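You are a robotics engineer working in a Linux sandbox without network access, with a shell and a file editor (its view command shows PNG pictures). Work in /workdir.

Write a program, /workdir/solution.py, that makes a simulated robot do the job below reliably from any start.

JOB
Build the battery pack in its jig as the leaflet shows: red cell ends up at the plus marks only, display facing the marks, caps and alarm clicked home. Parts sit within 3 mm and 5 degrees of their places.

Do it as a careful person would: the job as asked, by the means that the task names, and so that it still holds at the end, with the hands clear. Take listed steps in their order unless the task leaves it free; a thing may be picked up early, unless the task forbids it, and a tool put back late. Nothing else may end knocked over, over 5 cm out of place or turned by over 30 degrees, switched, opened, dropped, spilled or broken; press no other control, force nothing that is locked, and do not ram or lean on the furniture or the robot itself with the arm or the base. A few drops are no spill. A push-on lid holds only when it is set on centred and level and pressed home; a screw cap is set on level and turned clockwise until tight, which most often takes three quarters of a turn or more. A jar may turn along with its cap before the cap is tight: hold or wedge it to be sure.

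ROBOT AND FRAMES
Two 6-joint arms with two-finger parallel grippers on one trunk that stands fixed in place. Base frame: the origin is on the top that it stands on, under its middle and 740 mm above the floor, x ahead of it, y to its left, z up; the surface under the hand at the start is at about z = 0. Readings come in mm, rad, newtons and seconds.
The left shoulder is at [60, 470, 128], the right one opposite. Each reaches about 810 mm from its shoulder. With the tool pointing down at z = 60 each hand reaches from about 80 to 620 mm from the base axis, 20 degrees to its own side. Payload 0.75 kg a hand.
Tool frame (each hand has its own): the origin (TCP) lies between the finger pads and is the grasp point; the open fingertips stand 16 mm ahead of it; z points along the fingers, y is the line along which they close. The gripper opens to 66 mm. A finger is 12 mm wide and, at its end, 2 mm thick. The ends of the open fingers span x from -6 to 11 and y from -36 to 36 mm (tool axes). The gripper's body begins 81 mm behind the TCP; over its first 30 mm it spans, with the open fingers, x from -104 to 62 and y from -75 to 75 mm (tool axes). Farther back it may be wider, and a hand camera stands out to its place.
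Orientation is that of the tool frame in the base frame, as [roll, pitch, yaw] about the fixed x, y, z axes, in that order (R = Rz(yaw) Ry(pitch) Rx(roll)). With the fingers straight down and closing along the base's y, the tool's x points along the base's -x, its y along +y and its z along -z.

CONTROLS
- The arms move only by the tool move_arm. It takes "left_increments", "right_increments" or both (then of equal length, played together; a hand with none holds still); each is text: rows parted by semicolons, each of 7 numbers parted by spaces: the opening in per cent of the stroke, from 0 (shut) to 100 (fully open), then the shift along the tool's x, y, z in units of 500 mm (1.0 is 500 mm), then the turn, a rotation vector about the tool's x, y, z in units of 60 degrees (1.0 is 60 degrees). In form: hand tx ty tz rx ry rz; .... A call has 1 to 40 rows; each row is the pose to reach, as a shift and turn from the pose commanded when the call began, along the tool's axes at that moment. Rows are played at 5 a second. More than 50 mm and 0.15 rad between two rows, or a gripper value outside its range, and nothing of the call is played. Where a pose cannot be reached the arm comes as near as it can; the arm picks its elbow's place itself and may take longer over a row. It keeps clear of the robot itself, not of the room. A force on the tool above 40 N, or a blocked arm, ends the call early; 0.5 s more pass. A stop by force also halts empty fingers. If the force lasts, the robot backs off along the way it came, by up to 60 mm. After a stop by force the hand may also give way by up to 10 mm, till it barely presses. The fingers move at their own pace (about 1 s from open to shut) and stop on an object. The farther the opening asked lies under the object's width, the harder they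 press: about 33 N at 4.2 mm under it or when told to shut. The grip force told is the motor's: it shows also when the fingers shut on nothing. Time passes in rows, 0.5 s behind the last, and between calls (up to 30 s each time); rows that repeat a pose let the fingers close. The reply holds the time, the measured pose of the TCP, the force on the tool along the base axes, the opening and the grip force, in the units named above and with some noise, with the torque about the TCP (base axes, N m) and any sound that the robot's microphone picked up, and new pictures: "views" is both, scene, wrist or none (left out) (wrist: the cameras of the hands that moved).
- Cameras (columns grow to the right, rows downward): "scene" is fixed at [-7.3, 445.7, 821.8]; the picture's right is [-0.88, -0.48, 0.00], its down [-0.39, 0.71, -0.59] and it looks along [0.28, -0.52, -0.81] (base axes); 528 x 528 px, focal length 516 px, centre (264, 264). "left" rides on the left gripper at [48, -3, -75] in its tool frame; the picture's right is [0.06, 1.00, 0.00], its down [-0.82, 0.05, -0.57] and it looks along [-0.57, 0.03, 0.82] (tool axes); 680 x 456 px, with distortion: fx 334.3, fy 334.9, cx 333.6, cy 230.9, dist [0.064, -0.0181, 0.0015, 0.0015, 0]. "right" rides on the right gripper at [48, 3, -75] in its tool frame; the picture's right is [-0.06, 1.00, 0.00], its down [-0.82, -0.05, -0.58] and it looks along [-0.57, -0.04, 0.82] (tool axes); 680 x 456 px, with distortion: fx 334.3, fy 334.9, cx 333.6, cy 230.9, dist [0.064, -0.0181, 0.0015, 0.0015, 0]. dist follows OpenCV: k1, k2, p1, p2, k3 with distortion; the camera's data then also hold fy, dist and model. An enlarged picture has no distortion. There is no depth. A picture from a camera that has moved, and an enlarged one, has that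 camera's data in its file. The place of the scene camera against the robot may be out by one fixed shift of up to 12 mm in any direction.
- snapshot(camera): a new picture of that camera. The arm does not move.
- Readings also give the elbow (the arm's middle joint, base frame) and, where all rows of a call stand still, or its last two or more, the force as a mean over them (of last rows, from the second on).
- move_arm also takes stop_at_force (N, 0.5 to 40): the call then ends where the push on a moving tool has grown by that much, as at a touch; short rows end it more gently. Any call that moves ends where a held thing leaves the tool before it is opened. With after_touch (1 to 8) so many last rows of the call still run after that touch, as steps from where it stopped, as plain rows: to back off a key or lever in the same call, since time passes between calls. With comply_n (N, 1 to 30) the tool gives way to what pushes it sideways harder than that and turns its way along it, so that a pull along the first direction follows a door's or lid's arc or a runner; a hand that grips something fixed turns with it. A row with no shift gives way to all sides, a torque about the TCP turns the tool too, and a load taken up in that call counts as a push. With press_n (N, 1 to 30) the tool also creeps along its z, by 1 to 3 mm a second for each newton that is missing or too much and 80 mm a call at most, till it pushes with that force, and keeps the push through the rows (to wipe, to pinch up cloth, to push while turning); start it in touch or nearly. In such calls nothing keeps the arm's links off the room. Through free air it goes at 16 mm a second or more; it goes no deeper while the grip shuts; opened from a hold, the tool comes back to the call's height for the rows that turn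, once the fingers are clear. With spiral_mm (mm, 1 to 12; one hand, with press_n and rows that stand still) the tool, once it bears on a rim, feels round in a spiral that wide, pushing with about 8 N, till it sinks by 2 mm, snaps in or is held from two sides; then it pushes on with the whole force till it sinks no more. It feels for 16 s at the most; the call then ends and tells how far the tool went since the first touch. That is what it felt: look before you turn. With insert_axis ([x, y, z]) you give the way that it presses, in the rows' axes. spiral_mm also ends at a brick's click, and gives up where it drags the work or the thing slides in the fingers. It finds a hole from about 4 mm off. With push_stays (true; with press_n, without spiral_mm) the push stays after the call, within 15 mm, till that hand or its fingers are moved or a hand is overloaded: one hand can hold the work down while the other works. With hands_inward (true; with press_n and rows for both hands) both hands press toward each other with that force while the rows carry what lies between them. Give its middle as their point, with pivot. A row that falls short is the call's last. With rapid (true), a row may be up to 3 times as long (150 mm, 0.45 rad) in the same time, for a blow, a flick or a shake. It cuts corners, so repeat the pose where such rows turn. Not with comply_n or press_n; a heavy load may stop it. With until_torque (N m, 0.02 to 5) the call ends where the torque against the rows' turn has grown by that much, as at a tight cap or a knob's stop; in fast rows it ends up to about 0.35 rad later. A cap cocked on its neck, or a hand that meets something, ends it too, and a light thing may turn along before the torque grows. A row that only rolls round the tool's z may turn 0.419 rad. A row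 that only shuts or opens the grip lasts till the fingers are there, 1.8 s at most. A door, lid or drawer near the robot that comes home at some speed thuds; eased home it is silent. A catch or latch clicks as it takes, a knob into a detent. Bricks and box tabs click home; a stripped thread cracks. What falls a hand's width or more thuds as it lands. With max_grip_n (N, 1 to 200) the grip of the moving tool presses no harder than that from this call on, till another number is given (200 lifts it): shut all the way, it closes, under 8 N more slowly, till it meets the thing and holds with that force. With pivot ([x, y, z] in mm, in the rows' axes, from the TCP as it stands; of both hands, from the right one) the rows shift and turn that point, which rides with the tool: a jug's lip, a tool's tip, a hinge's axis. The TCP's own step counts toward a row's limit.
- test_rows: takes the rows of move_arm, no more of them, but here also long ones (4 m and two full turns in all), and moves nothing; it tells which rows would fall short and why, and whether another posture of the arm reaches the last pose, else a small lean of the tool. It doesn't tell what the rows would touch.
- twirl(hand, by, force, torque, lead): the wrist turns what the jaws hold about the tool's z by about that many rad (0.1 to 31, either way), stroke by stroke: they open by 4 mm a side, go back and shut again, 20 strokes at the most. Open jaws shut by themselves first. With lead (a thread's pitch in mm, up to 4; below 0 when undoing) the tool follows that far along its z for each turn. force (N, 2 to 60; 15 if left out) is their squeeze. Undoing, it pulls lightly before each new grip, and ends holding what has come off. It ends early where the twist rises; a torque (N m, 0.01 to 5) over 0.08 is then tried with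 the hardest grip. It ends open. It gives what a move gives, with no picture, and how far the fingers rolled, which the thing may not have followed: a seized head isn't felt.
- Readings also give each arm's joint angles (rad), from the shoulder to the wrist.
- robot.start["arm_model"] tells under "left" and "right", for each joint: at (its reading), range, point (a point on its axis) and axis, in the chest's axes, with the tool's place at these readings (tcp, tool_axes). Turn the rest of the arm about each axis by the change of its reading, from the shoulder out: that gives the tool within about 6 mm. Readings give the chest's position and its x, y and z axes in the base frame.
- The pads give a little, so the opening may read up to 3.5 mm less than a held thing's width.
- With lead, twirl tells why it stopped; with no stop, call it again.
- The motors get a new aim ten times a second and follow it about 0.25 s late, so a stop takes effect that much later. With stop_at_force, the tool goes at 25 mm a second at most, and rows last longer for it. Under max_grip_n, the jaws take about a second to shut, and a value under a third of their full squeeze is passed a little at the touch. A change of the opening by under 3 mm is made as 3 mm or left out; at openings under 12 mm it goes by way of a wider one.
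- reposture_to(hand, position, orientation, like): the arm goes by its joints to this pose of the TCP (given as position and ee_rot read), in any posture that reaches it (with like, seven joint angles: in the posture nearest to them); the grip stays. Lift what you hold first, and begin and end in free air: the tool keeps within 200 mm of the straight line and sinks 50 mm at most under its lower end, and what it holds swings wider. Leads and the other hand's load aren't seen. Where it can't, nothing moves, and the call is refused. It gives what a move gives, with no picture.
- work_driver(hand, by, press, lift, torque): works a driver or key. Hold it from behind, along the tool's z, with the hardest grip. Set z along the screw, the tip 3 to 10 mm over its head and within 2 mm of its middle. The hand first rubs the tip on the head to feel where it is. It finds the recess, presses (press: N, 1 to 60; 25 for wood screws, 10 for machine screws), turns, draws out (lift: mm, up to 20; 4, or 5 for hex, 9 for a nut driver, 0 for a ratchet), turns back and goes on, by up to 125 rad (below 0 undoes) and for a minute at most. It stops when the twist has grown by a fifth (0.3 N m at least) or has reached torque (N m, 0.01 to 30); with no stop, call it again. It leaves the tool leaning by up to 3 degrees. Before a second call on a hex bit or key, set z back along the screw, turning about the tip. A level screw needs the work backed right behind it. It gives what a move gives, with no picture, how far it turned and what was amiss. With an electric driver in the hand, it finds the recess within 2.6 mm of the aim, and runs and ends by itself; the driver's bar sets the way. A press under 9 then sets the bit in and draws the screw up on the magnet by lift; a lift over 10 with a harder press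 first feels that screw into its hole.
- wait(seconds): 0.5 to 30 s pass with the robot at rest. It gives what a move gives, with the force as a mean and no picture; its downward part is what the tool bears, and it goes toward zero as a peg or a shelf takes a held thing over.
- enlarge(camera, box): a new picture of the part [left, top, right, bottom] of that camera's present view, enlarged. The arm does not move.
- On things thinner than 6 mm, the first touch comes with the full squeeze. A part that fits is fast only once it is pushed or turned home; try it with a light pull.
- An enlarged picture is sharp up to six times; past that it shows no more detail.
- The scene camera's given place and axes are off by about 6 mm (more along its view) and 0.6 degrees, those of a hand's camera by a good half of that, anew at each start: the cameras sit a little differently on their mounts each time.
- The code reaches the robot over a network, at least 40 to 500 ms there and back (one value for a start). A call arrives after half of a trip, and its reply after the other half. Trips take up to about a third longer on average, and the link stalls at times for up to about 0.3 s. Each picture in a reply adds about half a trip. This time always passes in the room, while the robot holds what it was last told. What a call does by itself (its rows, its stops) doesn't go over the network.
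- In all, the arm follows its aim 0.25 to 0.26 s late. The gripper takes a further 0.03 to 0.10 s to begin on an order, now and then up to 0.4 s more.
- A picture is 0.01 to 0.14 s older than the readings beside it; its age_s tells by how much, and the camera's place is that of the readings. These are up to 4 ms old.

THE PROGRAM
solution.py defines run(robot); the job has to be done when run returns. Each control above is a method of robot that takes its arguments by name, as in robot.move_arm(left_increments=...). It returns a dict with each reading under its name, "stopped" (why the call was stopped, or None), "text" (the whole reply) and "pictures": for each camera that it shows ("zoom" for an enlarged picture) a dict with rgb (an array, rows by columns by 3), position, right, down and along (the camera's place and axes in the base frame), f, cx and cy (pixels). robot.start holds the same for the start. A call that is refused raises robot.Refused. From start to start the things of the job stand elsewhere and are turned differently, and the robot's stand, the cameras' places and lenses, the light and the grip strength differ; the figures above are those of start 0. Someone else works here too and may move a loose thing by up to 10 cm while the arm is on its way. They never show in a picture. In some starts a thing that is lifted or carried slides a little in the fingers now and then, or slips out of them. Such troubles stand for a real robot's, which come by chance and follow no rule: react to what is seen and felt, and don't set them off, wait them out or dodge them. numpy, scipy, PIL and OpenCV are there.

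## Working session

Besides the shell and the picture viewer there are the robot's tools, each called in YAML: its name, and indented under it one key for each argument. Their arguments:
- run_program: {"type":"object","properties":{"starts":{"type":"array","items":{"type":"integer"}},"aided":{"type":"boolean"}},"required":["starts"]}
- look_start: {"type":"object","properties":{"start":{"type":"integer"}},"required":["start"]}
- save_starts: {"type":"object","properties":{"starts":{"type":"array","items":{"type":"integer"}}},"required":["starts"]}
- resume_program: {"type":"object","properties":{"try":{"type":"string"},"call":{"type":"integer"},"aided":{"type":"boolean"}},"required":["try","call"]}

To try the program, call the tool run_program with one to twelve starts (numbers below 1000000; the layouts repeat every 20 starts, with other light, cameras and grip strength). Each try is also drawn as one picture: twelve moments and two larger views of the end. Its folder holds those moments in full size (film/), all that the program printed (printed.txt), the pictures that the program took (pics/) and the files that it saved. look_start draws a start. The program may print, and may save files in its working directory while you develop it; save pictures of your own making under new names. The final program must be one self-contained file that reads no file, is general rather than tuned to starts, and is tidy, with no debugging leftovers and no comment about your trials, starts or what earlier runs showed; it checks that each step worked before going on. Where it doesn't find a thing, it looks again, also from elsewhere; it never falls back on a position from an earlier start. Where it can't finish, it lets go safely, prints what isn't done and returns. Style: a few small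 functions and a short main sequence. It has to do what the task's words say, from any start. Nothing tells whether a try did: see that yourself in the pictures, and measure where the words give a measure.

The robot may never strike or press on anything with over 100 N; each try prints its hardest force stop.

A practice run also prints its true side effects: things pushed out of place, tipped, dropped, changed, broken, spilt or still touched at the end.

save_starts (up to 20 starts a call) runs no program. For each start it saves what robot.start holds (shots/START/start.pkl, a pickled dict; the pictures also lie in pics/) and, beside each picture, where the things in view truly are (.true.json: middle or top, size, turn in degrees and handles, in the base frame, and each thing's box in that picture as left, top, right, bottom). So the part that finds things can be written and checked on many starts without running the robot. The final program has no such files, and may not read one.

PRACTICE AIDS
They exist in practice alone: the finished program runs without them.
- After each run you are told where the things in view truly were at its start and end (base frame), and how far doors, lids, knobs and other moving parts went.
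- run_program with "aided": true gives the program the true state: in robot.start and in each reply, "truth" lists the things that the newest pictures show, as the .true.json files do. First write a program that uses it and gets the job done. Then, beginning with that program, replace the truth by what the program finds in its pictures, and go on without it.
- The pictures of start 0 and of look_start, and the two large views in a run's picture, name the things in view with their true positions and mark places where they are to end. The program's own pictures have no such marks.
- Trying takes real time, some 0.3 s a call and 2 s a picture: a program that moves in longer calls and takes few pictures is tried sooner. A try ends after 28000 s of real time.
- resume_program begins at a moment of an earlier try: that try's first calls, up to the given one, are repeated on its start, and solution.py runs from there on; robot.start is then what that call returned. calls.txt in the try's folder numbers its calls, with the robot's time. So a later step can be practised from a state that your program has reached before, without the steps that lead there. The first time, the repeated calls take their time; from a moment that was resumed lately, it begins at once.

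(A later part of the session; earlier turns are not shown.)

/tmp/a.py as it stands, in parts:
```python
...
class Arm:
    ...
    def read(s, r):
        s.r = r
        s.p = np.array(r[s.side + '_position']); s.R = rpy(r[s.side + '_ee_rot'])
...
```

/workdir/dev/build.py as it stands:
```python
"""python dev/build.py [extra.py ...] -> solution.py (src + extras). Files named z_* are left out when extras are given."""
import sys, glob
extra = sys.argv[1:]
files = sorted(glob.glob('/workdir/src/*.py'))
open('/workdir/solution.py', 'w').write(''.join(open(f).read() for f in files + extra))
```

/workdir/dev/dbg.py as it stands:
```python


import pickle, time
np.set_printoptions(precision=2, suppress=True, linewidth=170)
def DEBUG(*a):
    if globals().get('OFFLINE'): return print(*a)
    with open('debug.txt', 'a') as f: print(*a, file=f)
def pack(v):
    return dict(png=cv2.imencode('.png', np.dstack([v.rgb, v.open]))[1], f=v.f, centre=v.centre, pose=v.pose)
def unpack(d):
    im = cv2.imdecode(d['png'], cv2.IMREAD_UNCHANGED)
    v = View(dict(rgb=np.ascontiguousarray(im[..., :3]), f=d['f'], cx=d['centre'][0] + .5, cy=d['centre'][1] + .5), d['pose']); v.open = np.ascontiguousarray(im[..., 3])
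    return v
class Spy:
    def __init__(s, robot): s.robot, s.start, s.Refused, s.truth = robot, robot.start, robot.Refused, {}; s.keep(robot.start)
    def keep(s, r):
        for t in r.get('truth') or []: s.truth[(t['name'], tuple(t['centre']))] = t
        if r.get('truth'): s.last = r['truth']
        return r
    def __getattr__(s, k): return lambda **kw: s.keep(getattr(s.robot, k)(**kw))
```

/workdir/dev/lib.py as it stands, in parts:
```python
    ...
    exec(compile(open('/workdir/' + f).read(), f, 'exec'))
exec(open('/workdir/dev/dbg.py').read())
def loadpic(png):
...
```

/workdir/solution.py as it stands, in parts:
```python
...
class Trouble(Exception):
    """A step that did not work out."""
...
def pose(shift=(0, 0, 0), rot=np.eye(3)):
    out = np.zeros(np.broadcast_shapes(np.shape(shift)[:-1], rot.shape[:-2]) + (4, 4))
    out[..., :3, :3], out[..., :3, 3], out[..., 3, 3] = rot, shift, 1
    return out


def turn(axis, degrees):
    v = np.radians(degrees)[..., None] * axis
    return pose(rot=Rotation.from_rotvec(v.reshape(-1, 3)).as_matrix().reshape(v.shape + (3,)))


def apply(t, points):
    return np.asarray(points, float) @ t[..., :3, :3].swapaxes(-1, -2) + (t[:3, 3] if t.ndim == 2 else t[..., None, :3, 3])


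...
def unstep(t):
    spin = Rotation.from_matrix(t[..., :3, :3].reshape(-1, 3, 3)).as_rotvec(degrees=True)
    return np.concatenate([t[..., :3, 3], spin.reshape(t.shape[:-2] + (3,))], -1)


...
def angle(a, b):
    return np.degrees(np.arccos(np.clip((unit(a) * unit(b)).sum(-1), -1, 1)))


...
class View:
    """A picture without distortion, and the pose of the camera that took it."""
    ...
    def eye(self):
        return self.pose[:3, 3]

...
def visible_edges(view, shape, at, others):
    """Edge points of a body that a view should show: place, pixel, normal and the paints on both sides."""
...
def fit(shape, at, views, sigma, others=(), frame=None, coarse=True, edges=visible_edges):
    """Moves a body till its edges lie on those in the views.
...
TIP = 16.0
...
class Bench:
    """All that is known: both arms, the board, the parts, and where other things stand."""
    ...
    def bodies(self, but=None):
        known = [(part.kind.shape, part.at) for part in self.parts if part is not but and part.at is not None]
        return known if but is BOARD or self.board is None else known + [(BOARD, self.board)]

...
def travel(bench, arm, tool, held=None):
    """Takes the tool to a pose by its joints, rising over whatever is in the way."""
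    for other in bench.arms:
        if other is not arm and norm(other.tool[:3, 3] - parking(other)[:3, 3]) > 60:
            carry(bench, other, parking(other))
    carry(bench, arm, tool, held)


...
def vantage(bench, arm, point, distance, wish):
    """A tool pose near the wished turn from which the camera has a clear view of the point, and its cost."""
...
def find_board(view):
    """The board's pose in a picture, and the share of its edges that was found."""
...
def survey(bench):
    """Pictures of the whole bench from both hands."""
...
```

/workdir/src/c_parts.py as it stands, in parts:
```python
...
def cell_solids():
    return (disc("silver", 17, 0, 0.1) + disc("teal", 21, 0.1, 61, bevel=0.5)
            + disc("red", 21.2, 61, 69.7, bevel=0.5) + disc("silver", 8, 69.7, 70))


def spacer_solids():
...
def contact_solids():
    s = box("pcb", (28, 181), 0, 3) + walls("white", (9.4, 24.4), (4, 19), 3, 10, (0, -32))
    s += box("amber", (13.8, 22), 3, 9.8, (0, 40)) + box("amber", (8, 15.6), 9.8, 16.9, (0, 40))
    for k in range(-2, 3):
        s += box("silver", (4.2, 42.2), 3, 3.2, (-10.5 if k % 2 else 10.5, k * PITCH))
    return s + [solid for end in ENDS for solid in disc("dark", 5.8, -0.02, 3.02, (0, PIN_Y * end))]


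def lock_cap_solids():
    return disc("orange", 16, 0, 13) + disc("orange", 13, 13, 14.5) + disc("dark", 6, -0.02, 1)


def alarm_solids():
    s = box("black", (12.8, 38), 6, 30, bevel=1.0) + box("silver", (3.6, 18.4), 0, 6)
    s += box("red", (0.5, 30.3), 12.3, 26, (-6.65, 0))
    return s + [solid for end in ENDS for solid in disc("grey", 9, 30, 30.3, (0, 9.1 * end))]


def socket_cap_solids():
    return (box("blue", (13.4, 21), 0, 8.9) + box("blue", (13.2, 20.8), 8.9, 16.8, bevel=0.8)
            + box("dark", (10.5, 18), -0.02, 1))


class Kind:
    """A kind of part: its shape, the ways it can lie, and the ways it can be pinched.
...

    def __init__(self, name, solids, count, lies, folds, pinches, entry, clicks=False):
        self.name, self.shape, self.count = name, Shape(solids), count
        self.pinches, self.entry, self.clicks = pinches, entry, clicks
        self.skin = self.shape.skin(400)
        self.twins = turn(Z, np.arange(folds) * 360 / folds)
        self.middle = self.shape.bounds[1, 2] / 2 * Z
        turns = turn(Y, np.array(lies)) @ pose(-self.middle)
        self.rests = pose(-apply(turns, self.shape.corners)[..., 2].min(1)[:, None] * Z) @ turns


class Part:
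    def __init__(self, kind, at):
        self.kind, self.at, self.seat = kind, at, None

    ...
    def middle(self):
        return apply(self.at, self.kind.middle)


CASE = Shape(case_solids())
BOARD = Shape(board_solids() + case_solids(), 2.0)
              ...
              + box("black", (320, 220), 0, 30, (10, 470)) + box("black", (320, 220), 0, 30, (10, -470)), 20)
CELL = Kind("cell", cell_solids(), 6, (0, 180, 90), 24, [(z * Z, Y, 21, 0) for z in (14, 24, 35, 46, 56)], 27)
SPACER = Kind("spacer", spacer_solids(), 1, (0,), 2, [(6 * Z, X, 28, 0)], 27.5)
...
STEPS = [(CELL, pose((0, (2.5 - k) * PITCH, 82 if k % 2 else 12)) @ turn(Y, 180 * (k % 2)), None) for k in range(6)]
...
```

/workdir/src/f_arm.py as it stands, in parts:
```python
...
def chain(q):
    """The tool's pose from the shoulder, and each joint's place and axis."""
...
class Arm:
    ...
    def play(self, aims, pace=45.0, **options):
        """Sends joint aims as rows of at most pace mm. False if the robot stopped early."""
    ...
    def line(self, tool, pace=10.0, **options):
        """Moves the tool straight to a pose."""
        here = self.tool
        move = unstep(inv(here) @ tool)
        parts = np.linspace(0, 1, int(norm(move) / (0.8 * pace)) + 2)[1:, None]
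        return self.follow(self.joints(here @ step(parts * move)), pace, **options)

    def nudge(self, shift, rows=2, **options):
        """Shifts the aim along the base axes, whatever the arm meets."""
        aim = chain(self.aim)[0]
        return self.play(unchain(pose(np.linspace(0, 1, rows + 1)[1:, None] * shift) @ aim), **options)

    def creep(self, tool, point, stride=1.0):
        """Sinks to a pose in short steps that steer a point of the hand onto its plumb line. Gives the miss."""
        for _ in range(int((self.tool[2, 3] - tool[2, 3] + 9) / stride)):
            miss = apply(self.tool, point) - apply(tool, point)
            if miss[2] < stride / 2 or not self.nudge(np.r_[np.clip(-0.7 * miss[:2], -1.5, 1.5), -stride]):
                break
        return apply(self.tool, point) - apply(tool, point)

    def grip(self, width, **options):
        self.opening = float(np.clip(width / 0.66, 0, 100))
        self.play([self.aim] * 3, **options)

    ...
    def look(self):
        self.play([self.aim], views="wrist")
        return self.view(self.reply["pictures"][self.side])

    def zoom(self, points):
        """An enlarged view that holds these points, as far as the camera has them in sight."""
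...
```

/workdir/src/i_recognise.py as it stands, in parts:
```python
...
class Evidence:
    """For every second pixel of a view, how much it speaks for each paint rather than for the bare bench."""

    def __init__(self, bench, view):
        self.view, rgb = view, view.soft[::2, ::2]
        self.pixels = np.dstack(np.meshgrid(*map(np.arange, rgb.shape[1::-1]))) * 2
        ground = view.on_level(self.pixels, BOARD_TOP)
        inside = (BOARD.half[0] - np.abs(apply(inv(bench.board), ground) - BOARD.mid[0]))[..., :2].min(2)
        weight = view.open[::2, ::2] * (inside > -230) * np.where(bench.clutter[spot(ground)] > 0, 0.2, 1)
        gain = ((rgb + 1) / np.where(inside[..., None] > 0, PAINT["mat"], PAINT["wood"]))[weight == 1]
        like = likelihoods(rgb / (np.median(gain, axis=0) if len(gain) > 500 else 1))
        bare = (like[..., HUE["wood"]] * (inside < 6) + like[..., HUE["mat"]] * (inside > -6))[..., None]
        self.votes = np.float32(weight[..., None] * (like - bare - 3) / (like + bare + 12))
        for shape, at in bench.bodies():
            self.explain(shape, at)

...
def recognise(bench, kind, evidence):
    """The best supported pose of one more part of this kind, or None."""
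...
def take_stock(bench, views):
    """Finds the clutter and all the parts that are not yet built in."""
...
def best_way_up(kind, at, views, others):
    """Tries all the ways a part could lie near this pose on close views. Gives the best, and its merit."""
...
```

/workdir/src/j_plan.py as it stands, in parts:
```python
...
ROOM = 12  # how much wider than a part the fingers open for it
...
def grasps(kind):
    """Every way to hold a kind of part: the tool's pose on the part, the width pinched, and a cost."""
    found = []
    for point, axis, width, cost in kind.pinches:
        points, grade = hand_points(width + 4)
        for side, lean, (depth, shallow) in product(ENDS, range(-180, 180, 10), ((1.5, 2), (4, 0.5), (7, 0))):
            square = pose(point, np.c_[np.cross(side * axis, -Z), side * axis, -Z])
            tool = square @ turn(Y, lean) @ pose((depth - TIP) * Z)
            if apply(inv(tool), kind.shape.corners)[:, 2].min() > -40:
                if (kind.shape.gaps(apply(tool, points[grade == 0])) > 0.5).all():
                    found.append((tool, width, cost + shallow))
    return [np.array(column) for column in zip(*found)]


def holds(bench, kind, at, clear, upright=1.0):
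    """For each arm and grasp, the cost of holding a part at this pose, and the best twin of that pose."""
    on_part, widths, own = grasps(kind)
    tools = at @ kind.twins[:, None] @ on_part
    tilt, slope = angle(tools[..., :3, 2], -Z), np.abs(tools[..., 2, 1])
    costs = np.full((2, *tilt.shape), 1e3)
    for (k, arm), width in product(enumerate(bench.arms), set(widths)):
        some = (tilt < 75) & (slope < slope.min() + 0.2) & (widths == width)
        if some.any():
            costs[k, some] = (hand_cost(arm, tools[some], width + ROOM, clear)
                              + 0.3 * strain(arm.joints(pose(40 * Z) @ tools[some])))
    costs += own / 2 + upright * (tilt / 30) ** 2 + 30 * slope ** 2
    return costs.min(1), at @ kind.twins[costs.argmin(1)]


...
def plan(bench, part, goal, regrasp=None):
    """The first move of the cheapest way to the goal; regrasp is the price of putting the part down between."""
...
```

```bash
cd /workdir && python - <<'E'
s=open('/workdir/src/c_parts.py').read()
a=s.index('CELL = Kind'); b=s.index('KINDS = ')
s=s[:a]+'''CELL = Kind("cell", cell_solids(), 6, (0, 180, 90), 24, 27,
            [(z * Z, Y, 21, cost) for z, cost in ((12, 0), (22, 0.3), (35, 2), (48, 0.3), (58, 0))])
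SPACER = Kind("spacer", spacer_solids(), 1, (0,), 2, 27.5, [((0, y, 6), X, 28, abs(y) / 12) for y in (0, -25, 25, -50, 50)])
CONTACT = Kind("contact board", contact_solids(), 1, (0,), 1, 11.5,
               [(1.5 * Z, X, 28, 0), ((0, 36, 8.5), X, 13.8, 3), ((0, -28, 8.5), X, 9.4, 5)])
LOCK_CAP = Kind("lock cap", lock_cap_solids(), 2, (0, 180, 90), 24, 8.5, [(7.25 * Z, Y, 16, 0), (7.25 * Z, Z, 14.5, 4)], True)
ALARM = Kind("alarm", alarm_solids(), 1, (0, 90, -90, 180), 1, 9,
             [(21 * Z, X, 12.8, 0), (18 * Z, Z, 24, 6)] + [((x, 0, 19), Y, 38, 1 + abs(x)) for x in (0, -3, 3)], True)
SOCKET_CAP = Kind("socket cap", socket_cap_solids(), 1, (0, 90, 180), 2, 7,
                  [(9 * Z, X, 13.4, 0), (8.4 * Z, Z, 16.8, 5)] + [((x, 0, 9), Y, 21, abs(x)) for x in (0, -3, 3)], True)
'''+s[b:]
s=s.replace("folds, pinches, entry, clicks=False","folds, entry, pinches, clicks=False")
open('/workdir/src/c_parts.py','w').write(s)
s=open('/workdir/src/j_plan.py').read()
s=s.replace('''            square = pose(point, np.c_[np.cross(side * axis, -Z), side * axis, -Z])
''','''            along = X if axis is Z else -Z
            square = pose(point, np.c_[np.cross(side * axis, along), side * axis, along])
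''')
s=s.replace("some = (tilt < 75) & (slope < slope.min() + 0.2) & (widths == width)","some = (tilt < 75) & (slope < (0.2 if len(kind.twins) > 2 else 0.5)) & (widths == width)")
open('/workdir/src/j_plan.py','w').write(s)

s=open('/workdir/src/f_arm.py').read()
a=s.index('    def creep'); b=s.index('    def grip')
s=s[:a]+'''    def creep(self, tool, point, free, give):
        """Sinks to a pose in short steps, or till the aim has gone give mm on without the tool.

        While more than free mm remain, a point of the hand is steered onto its plumb line. Gives the height left.
        """
        lags = []
        while True:
            miss = apply(self.tool, point) - apply(tool, point)
            lags.append(self.read[2, 3] - (self.foot @ chain(self.aim)[0])[2, 3])
            DEBUG('   creep', miss, 'lag %.2f' % lags[-1], np.array(self.reply[self.side + '_wrist_force']), self.width, self.reply['stopped'], HEARD(self.reply))
            if miss[2] < 0.5 or lags[-1] - min(lags) > give:
                return miss[2]
            steer = np.clip(-0.7 * miss[:2], -1.5, 1.5) * (miss[2] > free)
            if not self.nudge(np.r_[steer, -1.0]):
                return miss[2]

'''+s[b:]
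open('/workdir/src/f_arm.py','w').write(s)
E
cat > src/k_skills.py <<'E'


# ---------------------------------------------------------------- picking and placing

def refit(arm, shape, at, sigma, others, points=None, frame=None):
    """A body's pose from an enlarged picture of it, and the share of its edges that was found."""
    view = arm.zoom(apply(at, 1.15 * (shape.corners - shape.bounds.mean(0)) + shape.bounds.mean(0)) if points is None else points)
    frame = pose(apply(at, shape.bounds.mean(0))) if frame is None else frame
    first = at
    best = max((fit(shape, at, [view], wide * np.array(sigma), others, frame) for wide in (1, 2)), key=lambda f: f[1])
    at, share, _ = fit(shape, best[0], [view], np.array(sigma), others, frame, False)
    DEBUG('  refit share %.2f' % share, unstep(inv(frame) @ at @ inv(first) @ frame))
    SHOW(view, [(shape, at)], others)
    return at, share


def inspect(bench, part):
    """Looks at a part from nearby and from several sides, to make sure where it is and how it lies."""
    kind, wide, close = part.kind, [], []
    arm = bench.arms[int(part.middle[1] < 0)]
    heading = np.degrees(np.arctan2(*(part.middle - arm.foot[:3, 3])[1::-1]))
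    for k in range(3):
        reach = 170 + norm(kind.shape.bounds[1]) + 60 * (k == 0)
        options = [vantage(bench, arm, part.middle, reach, turn(Z, heading + flip) @ turn(Y, 160)) for flip in (0, 180)]
        travel(bench, arm, min(options, key=lambda option: option[1])[0])
        if k < 2:
            wide.append(arm.look())
        if k == 1:
            at = recognise(bench, kind, [Evidence(bench, view, part) for view in wide])
            if at is None:
                raise Trouble(f"the {kind.name} is not where it was")
            part.at = at
        if k and kind.clicks:
            close.append(arm.zoom(part.middle + (norm(kind.shape.bounds[1]) / 2 + 14) * np.r_[np.eye(3), -np.eye(3)]))
            part.at, merit = best_way_up(kind, part.at, close, bench.bodies(part))
            SHOW(close[-1], [(kind.shape, part.at)], bench.bodies(part))
            DEBUG('  way up', part.middle, part.at[:3, 2], 'merit %.2f' % merit)
            if merit < 0.25:
                raise Trouble(f"the {kind.name} cannot be made out")
        elif k:
            return
        heading = heading + 90 if k == 0 or abs(part.at[2, 2]) > 0.7 else np.degrees(np.arctan2(*part.at[1::-1, 2]))


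def pick(bench, move):
    """Takes hold of a part and lifts it clear."""
    arm, part, shape = move.arm, move.part, move.part.kind.shape
    tool = move.start @ move.on_part
    above = max(apply(move.start, shape.corners)[:, 2].max() - apply(tool, TIP * Z)[2], 8) + 18
    arm.opening = (move.width + ROOM) / 0.66
    travel(bench, arm, pose(above * Z) @ tool)
    arm.play([arm.aim])
    at, share = refit(arm, shape, move.start, [3, 3, 1.5, 2, 2, 3], bench.bodies(part))
    if share < 0.3:
        raise Trouble(f"the {part.kind.name} is not where it was")
    part.at, tool = at, at @ move.on_part
    arm.line(pose((above - 12) * Z) @ tool, 6)
    arm.line(pose(6 * Z) @ tool, 5)
    arm.creep(tool, TIP * Z, 0, 6)
    arm.grip(0)
    arm.held, arm.in_hand = part, inv(arm.tool) @ part.at
    DEBUG('  gripped %.1f of %.1f' % (arm.width, move.width), arm.reply[arm.side + '_grasp_force'])
    arm.in_hand[1, 3] -= apply(arm.in_hand @ move.on_part, TIP * Z)[1]
    if abs(arm.width - move.width + 2) > 4:
        raise Trouble(f"the fingers missed the {part.kind.name}")
    arm.line(pose(25 * Z) @ arm.tool, 5)


def check_hold(arm, others):
    """Measures how the part sits in the fingers."""
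    shape = arm.held.kind.shape
    at, share = refit(arm, shape, arm.tool @ arm.in_hand, [1.5, 0.5, 1.5, 1.5, 4, 1.5], others, frame=arm.tool @ pose(TIP * Z))
    if share < 0.25:
        raise Trouble(f"the {arm.held.kind.name} has slipped")
    arm.in_hand = inv(arm.tool) @ at


def place(bench, move, seat, guide):
    """Carries the held part over its seat, aims it by what the camera shows there, and sinks it in."""
    arm, part, kind = move.arm, move.part, move.part.kind
    base = bench.board if guide is None else guide.at
    shape, relative = CASE if guide is None else guide.kind.shape, inv(base) @ move.goal
    others = bench.bodies(guide or BOARD)
    mouth = move.goal[:3, 3] * (1, 1, 0) + (apply(move.goal, kind.shape.corners)[:, 2].min() + kind.entry) * Z
    side = arm.in_hand[1, :3] @ move.goal[:3, :3].T * 38 * (kind.shape.bounds[1, 1] > 50)
    travel(bench, arm, pose(side + (kind.entry + 16) * Z) @ move.goal @ inv(arm.in_hand))
    arm.play([arm.aim])
    check_hold(arm, bench.bodies())
    if move.final:
        held = (kind.shape, arm.tool @ arm.in_hand)
        around = mouth + (norm(kind.shape.bounds[1, :2]) + 35) * np.r_[np.eye(3), -np.eye(3)] * (1, 1, 0.3)
        base, share = refit(arm, shape, base, [2, 2, 1.5, 0.3, 0.3, 0.6], others + [held], around, pose(mouth))
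    tool = base @ relative @ inv(arm.in_hand)
    point = apply(inv(tool), mouth - kind.entry * Z)
    arm.line(pose((kind.entry + 14) * Z) @ tool, 6)
    arm.line(pose((kind.entry + 6) * Z) @ tool, 5)
    left = arm.creep(pose(-3 * Z) @ tool, point, kind.entry + 2, 18 if kind.clicks else 9) - 3
    DEBUG('  left %.1f' % left)
    SHOW(arm.look(), [(kind.shape, arm.tool @ arm.in_hand)], [])
    part.at = arm.tool @ arm.in_hand
    arm.nudge(3 * Z)
    arm.grip(move.width + 8)
    arm.held = None
    arm.line(pose(45 * Z) @ arm.tool, 6)
    arm.play([arm.aim])
    part.at, share = refit(arm, kind.shape, base @ relative, [1.5, 1.5, 2, 1.5, 1.5, 1.5], bench.bodies(part))
    if move.final:
        part.at, part.seat = bench.board @ seat, seat
E
python - <<'E'
s=open('/workdir/src/i_recognise.py').read()
s=s.replace("def __init__(self, bench, view):","def __init__(self, bench, view, *sought):").replace("for shape, at in bench.bodies():","for shape, at in bench.bodies(*sought):")
open('/workdir/src/i_recognise.py','w').write(s)
s=open('/workdir/dev/dbg.py').read()
s+='''
import re
def HEARD(r):
    m = re.findall(r'[^\\n]*(?:click|sound|thud|heard)[^\\n]*', r['text'], re.I)
    return ' | '.join(m)[:200]
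SHOWN = [0]
def SHOW(view, bodies, others):
    if globals().get('OFFLINE'): return
    im = view.rgb[:, :, ::-1].copy(); im[view.open == 0] //= 2
    for s, at in bodies:
        for p in visible_edges(view, s, at, others)[1]:
            cv2.circle(im, tuple(np.int32(np.rint(p * 16))), 14, (255, 0, 255), -1, cv2.LINE_AA, 4)
    SHOWN[0] += 1; cv2.putText(im, str(SHOWN[0]), (5, 25), 0, 0.8, (255, 255, 255), 2)
    cv2.imwrite('show%03d.jpg' % SHOWN[0], im); DEBUG('  [show %d]' % SHOWN[0])
    pickle.dump(dict(view=pack(view), bodies=[(s.solids, at) for s, at in bodies], others=[(s.solids, at) for s, at in others]), open('show%03d.pkl' % SHOWN[0], 'wb'))
'''
open('/workdir/dev/dbg.py','w').write(s)
E
cat > dev/x3.py <<'E'
def run(robot):
    bench = Bench(robot)
    bench.board, share = find_board(View(robot.start['pictures']['scene']))
    take_stock(bench, survey(bench))
    for kind, seat, by in STEPS:
        goal = bench.board @ seat
        guide = next((p for p in bench.parts if p.kind is by), None)
        part = min((plan(bench, p, goal) for p in bench.parts if p.kind is kind and p.seat is None), key=lambda m: m.cost).part
        for i in range(3):
            if kind.clicks or abs(part.at[2, 2]) < 0.7: inspect(bench, part)
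            move = plan(bench, part, goal, 8)
            DEBUG('MOVE', kind.name, part.middle, move.arm.side, 'cost %.1f' % move.cost, move.final, 't', move.arm.reply['t'], 'tilts %.0f %.0f' % (angle((move.start @ move.on_part)[:3, 2], -Z), angle((move.goal @ move.on_part)[:3, 2], -Z)))
            pick(bench, move); place(bench, move, seat, guide)
            if move.final: break
E
python dev/build.py dev/dbg.py dev/x3.py && python -c "exec(open('solution.py').read())"
```

```text
(no output)
```

run_program:
  starts: [0,17]

```text
start 0: the program ran to its end; ended at 1302 s after 833 calls; force stops 1, the hardest at 40 N; side effects: none; picture: runs/013_start0/film.png
truly, at the start (base frame, mm): battery cell middle [265.0, 207.0, 44.0], turned -90.0 degrees; battery cell middle [265.0, 117.0, 44.0], turned -65.0 degrees; battery cell middle [397.0, 176.0, 44.0], turned 27.0 degrees; battery cell middle [265.0, 162.0, 44.0], turned -15.0 degrees; battery cell middle [379.0, 113.0, 44.0], turned 44.0 degrees; battery cell middle [325.0, 207.0, 44.0], turned 35.0 degrees; cell spacer middle [165.0, 83.0, 8.0], turned 80.0 degrees; contact board middle [423.0, -137.0, 27.0], turned -90.0 degrees; lock cap middle [201.0, -141.0, 16.0], turned 89.0 degrees; lock cap middle [210.0, -204.0, 16.0], turned 16.0 degrees; socket cap middle [258.0, -297.0, 16.0], turned 159.0 degrees; voltage alarm middle [285.0, -215.0, 25.0], turned -90.0 degrees; cell case middle [282.0, -25.0, 52.0], turned -90.0 degrees; green project board middle [327.0, -25.0, 12.0], turned -90.0 degrees; battery pack leaflet middle [599.0, 0.0, 133.0], turned -98.0 degrees; blue club t-shirt middle [342.0, 426.0, 39.0], its own corners (two of the hem, then the upper outer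 ends) [[347.0, 507.0, 6.0], [365.0, 431.0, 5.0], [244.0, 410.0, 5.0], [415.0, 487.0, 7.0]], the middle of its top edge [289.0, 334.0, 6.0], 17% lying open
truly, at the end (base frame, mm): battery cell middle [284.0, -10.0, 48.0], turned 115.0 degrees; battery cell middle [283.0, -35.0, 48.0], turned -79.0 degrees; battery cell middle [283.0, -60.0, 48.0], turned 111.0 degrees; battery cell middle [283.0, 15.0, 48.0], turned -41.0 degrees; battery cell middle [284.0, 39.0, 48.0], turned 117.0 degrees; battery cell middle [283.0, -85.0, 48.0], turned 123.0 degrees; cell spacer middle [244.0, -26.0, 17.0], turned 92.0 degrees; contact board middle [284.0, -23.0, 92.0], turned -90.0 degrees; lock cap middle [283.0, 60.0, 94.0], turned -161.0 degrees; lock cap middle [278.0, -92.0, 94.0], turned 21.0 degrees; socket cap middle [284.0, 17.0, 102.0], turned 90.0 degrees; voltage alarm middle [284.0, -55.0, 103.0], turned -90.0 degrees; cell case middle [283.0, -23.0, 52.0], turned -90.0 degrees; green project board middle [328.0, -23.0, 12.0], turned -90.0 degrees; blue club t-shirt middle [342.0, 426.0, 39.0], its own corners (two of the hem, then the upper outer ends) [[347.0, 507.0, 6.0], [365.0, 431.0, 5.0], [244.0, 410.0, 5.0], [415.0, 487.0, 7.0]], the middle of its top edge [289.0, 334.0, 6.0], 17% lying open; shirt tub middle [332.0, 435.0, 43.0], turned 180.0 degrees

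start 17: the program crashed; ended at 116 s after 41 calls; force stops 0; side effects: none; picture: runs/013_start17/film.png
truly, at the start (base frame, mm): battery cell middle [226.0, 208.0, 44.0], turned 140.0 degrees; battery cell middle [265.0, 117.0, 44.0], turned -65.0 degrees; battery cell middle [325.0, 162.0, 44.0], turned -40.0 degrees; battery cell middle [265.0, 162.0, 44.0], turned -15.0 degrees; battery cell middle [399.0, 100.0, 44.0], turned 14.0 degrees; battery cell middle [325.0, 207.0, 44.0], turned 35.0 degrees; cell spacer middle [363.0, -137.0, 26.0], turned -90.0 degrees; contact board middle [423.0, -137.0, 27.0], turned -90.0 degrees; lock cap middle [229.0, -109.0, 16.0], turned -76.0 degrees; lock cap middle [133.0, -125.0, 7.0], turned 2.0 degrees; socket cap middle [231.0, -296.0, 16.0], turned -143.0 degrees; voltage alarm middle [312.0, -235.0, 16.0], turned -71.0 degrees; cell case middle [282.0, -25.0, 52.0], turned -90.0 degrees; green project board middle [327.0, -25.0, 12.0], turned -90.0 degrees; battery pack leaflet middle [573.0, -44.0, 133.0], turned -88.0 degrees; blue club t-shirt middle [342.0, 426.0, 39.0], its own corners (two of the hem, then the upper outer ends) [[347.0, 507.0, 6.0], [365.0, 431.0, 5.0], [244.0, 410.0, 5.0], [415.0, 487.0, 7.0]], the middle of its top edge [289.0, 334.0, 6.0], 17% lying open
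truly, at the end (base frame, mm): battery cell middle [226.0, 208.0, 44.0], turned 139.0 degrees; battery cell middle [265.0, 117.0, 44.0], turned -65.0 degrees; battery cell middle [325.0, 162.0, 44.0], turned -40.0 degrees; battery cell middle [265.0, 162.0, 44.0], turned -15.0 degrees; battery cell middle [398.0, 101.0, 44.0], turned 10.0 degrees; battery cell middle [325.0, 207.0, 44.0], turned 35.0 degrees; cell spacer middle [363.0, -137.0, 26.0], turned -90.0 degrees; contact board middle [423.0, -137.0, 27.0], turned -90.0 degrees; lock cap middle [229.0, -109.0, 16.0], turned -76.0 degrees; lock cap middle [133.0, -125.0, 7.0], turned 2.0 degrees; socket cap middle [231.0, -296.0, 16.0], turned -143.0 degrees; voltage alarm middle [312.0, -235.0, 16.0], turned -71.0 degrees; green project board middle [327.0, -25.0, 12.0], turned -90.0 degrees; cell case middle [282.0, -25.0, 52.0], turned -90.0 degrees; landing pad middle [307.0, -463.0, 24.0], its own corners [[316.0, -469.0, 1.0], [233.0, -375.0, 10.0], [296.0, -412.0, 90.0], [411.0, -577.0, 1.0]], 19% lying open; battery pack leaflet middle [573.0, -44.0, 133.0], turned -88.0 degrees
Traceback (most recent call last):
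  File "solution.py", line 1294, in run
    pick(bench, move); place(bench, move, seat, guide)
                       ~~~~~^^^^^^^^^^^^^^^^^^^^^^^^^^
  File "solution.py", line 1224, in place
    travel(bench, arm, pose(side + (kind.entry + 16) * Z) @ move.goal @ inv(arm.in_hand))
    ~~~~~~^^^^^^^^^^^^^^^^^^^^^^^^^^^^^^^^^^^^^^^^^^^^^^^^^^^^^^^^^^^^^^^^^^^^^^^^^^^^^^^
  File "solution.py", line 789, in travel
    carry(bench, arm, tool)
    ~~~~~^^^^^^^^^^^^^^^^^^
  File "solution.py", line 812, in carry
    raise Trouble("the arm was stopped on its way")
<run_path>.Trouble: the arm was stopped on its way
```

```bash
cd /workdir && ls && wc -l src/*.py dev/*.py
```

```text
dev
pics
runs
shots
solution.py
src
start0
   51 src/a_geom.py
  131 src/b_shape.py
  119 src/c_parts.py
  165 src/d_fit.py
   60 src/e_hand.py
  192 src/f_arm.py
  108 src/g_bench.py
   78 src/h_see.py
  152 src/i_recognise.py
   82 src/j_plan.py
  108 src/k_skills.py
   12 dev/armdata.py
   40 dev/armfit.py
   41 dev/base0.py
    5 dev/build.py
   30 dev/cols.py
   35 dev/dbg.py
   67 dev/dims.py
   33 dev/gt.py
   20 dev/kin0.py
   68 dev/lib.py
   32 dev/measure.py
   18 dev/mont.py
   19 dev/pl.py
   18 dev/rec.py
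   15 dev/rec2.py
   10 dev/rec3.py
   22 dev/rec4.py
   17 dev/truth.py
   40 dev/x1.py
   20 dev/x2.py
   14 dev/x3.py
 1822 total
```

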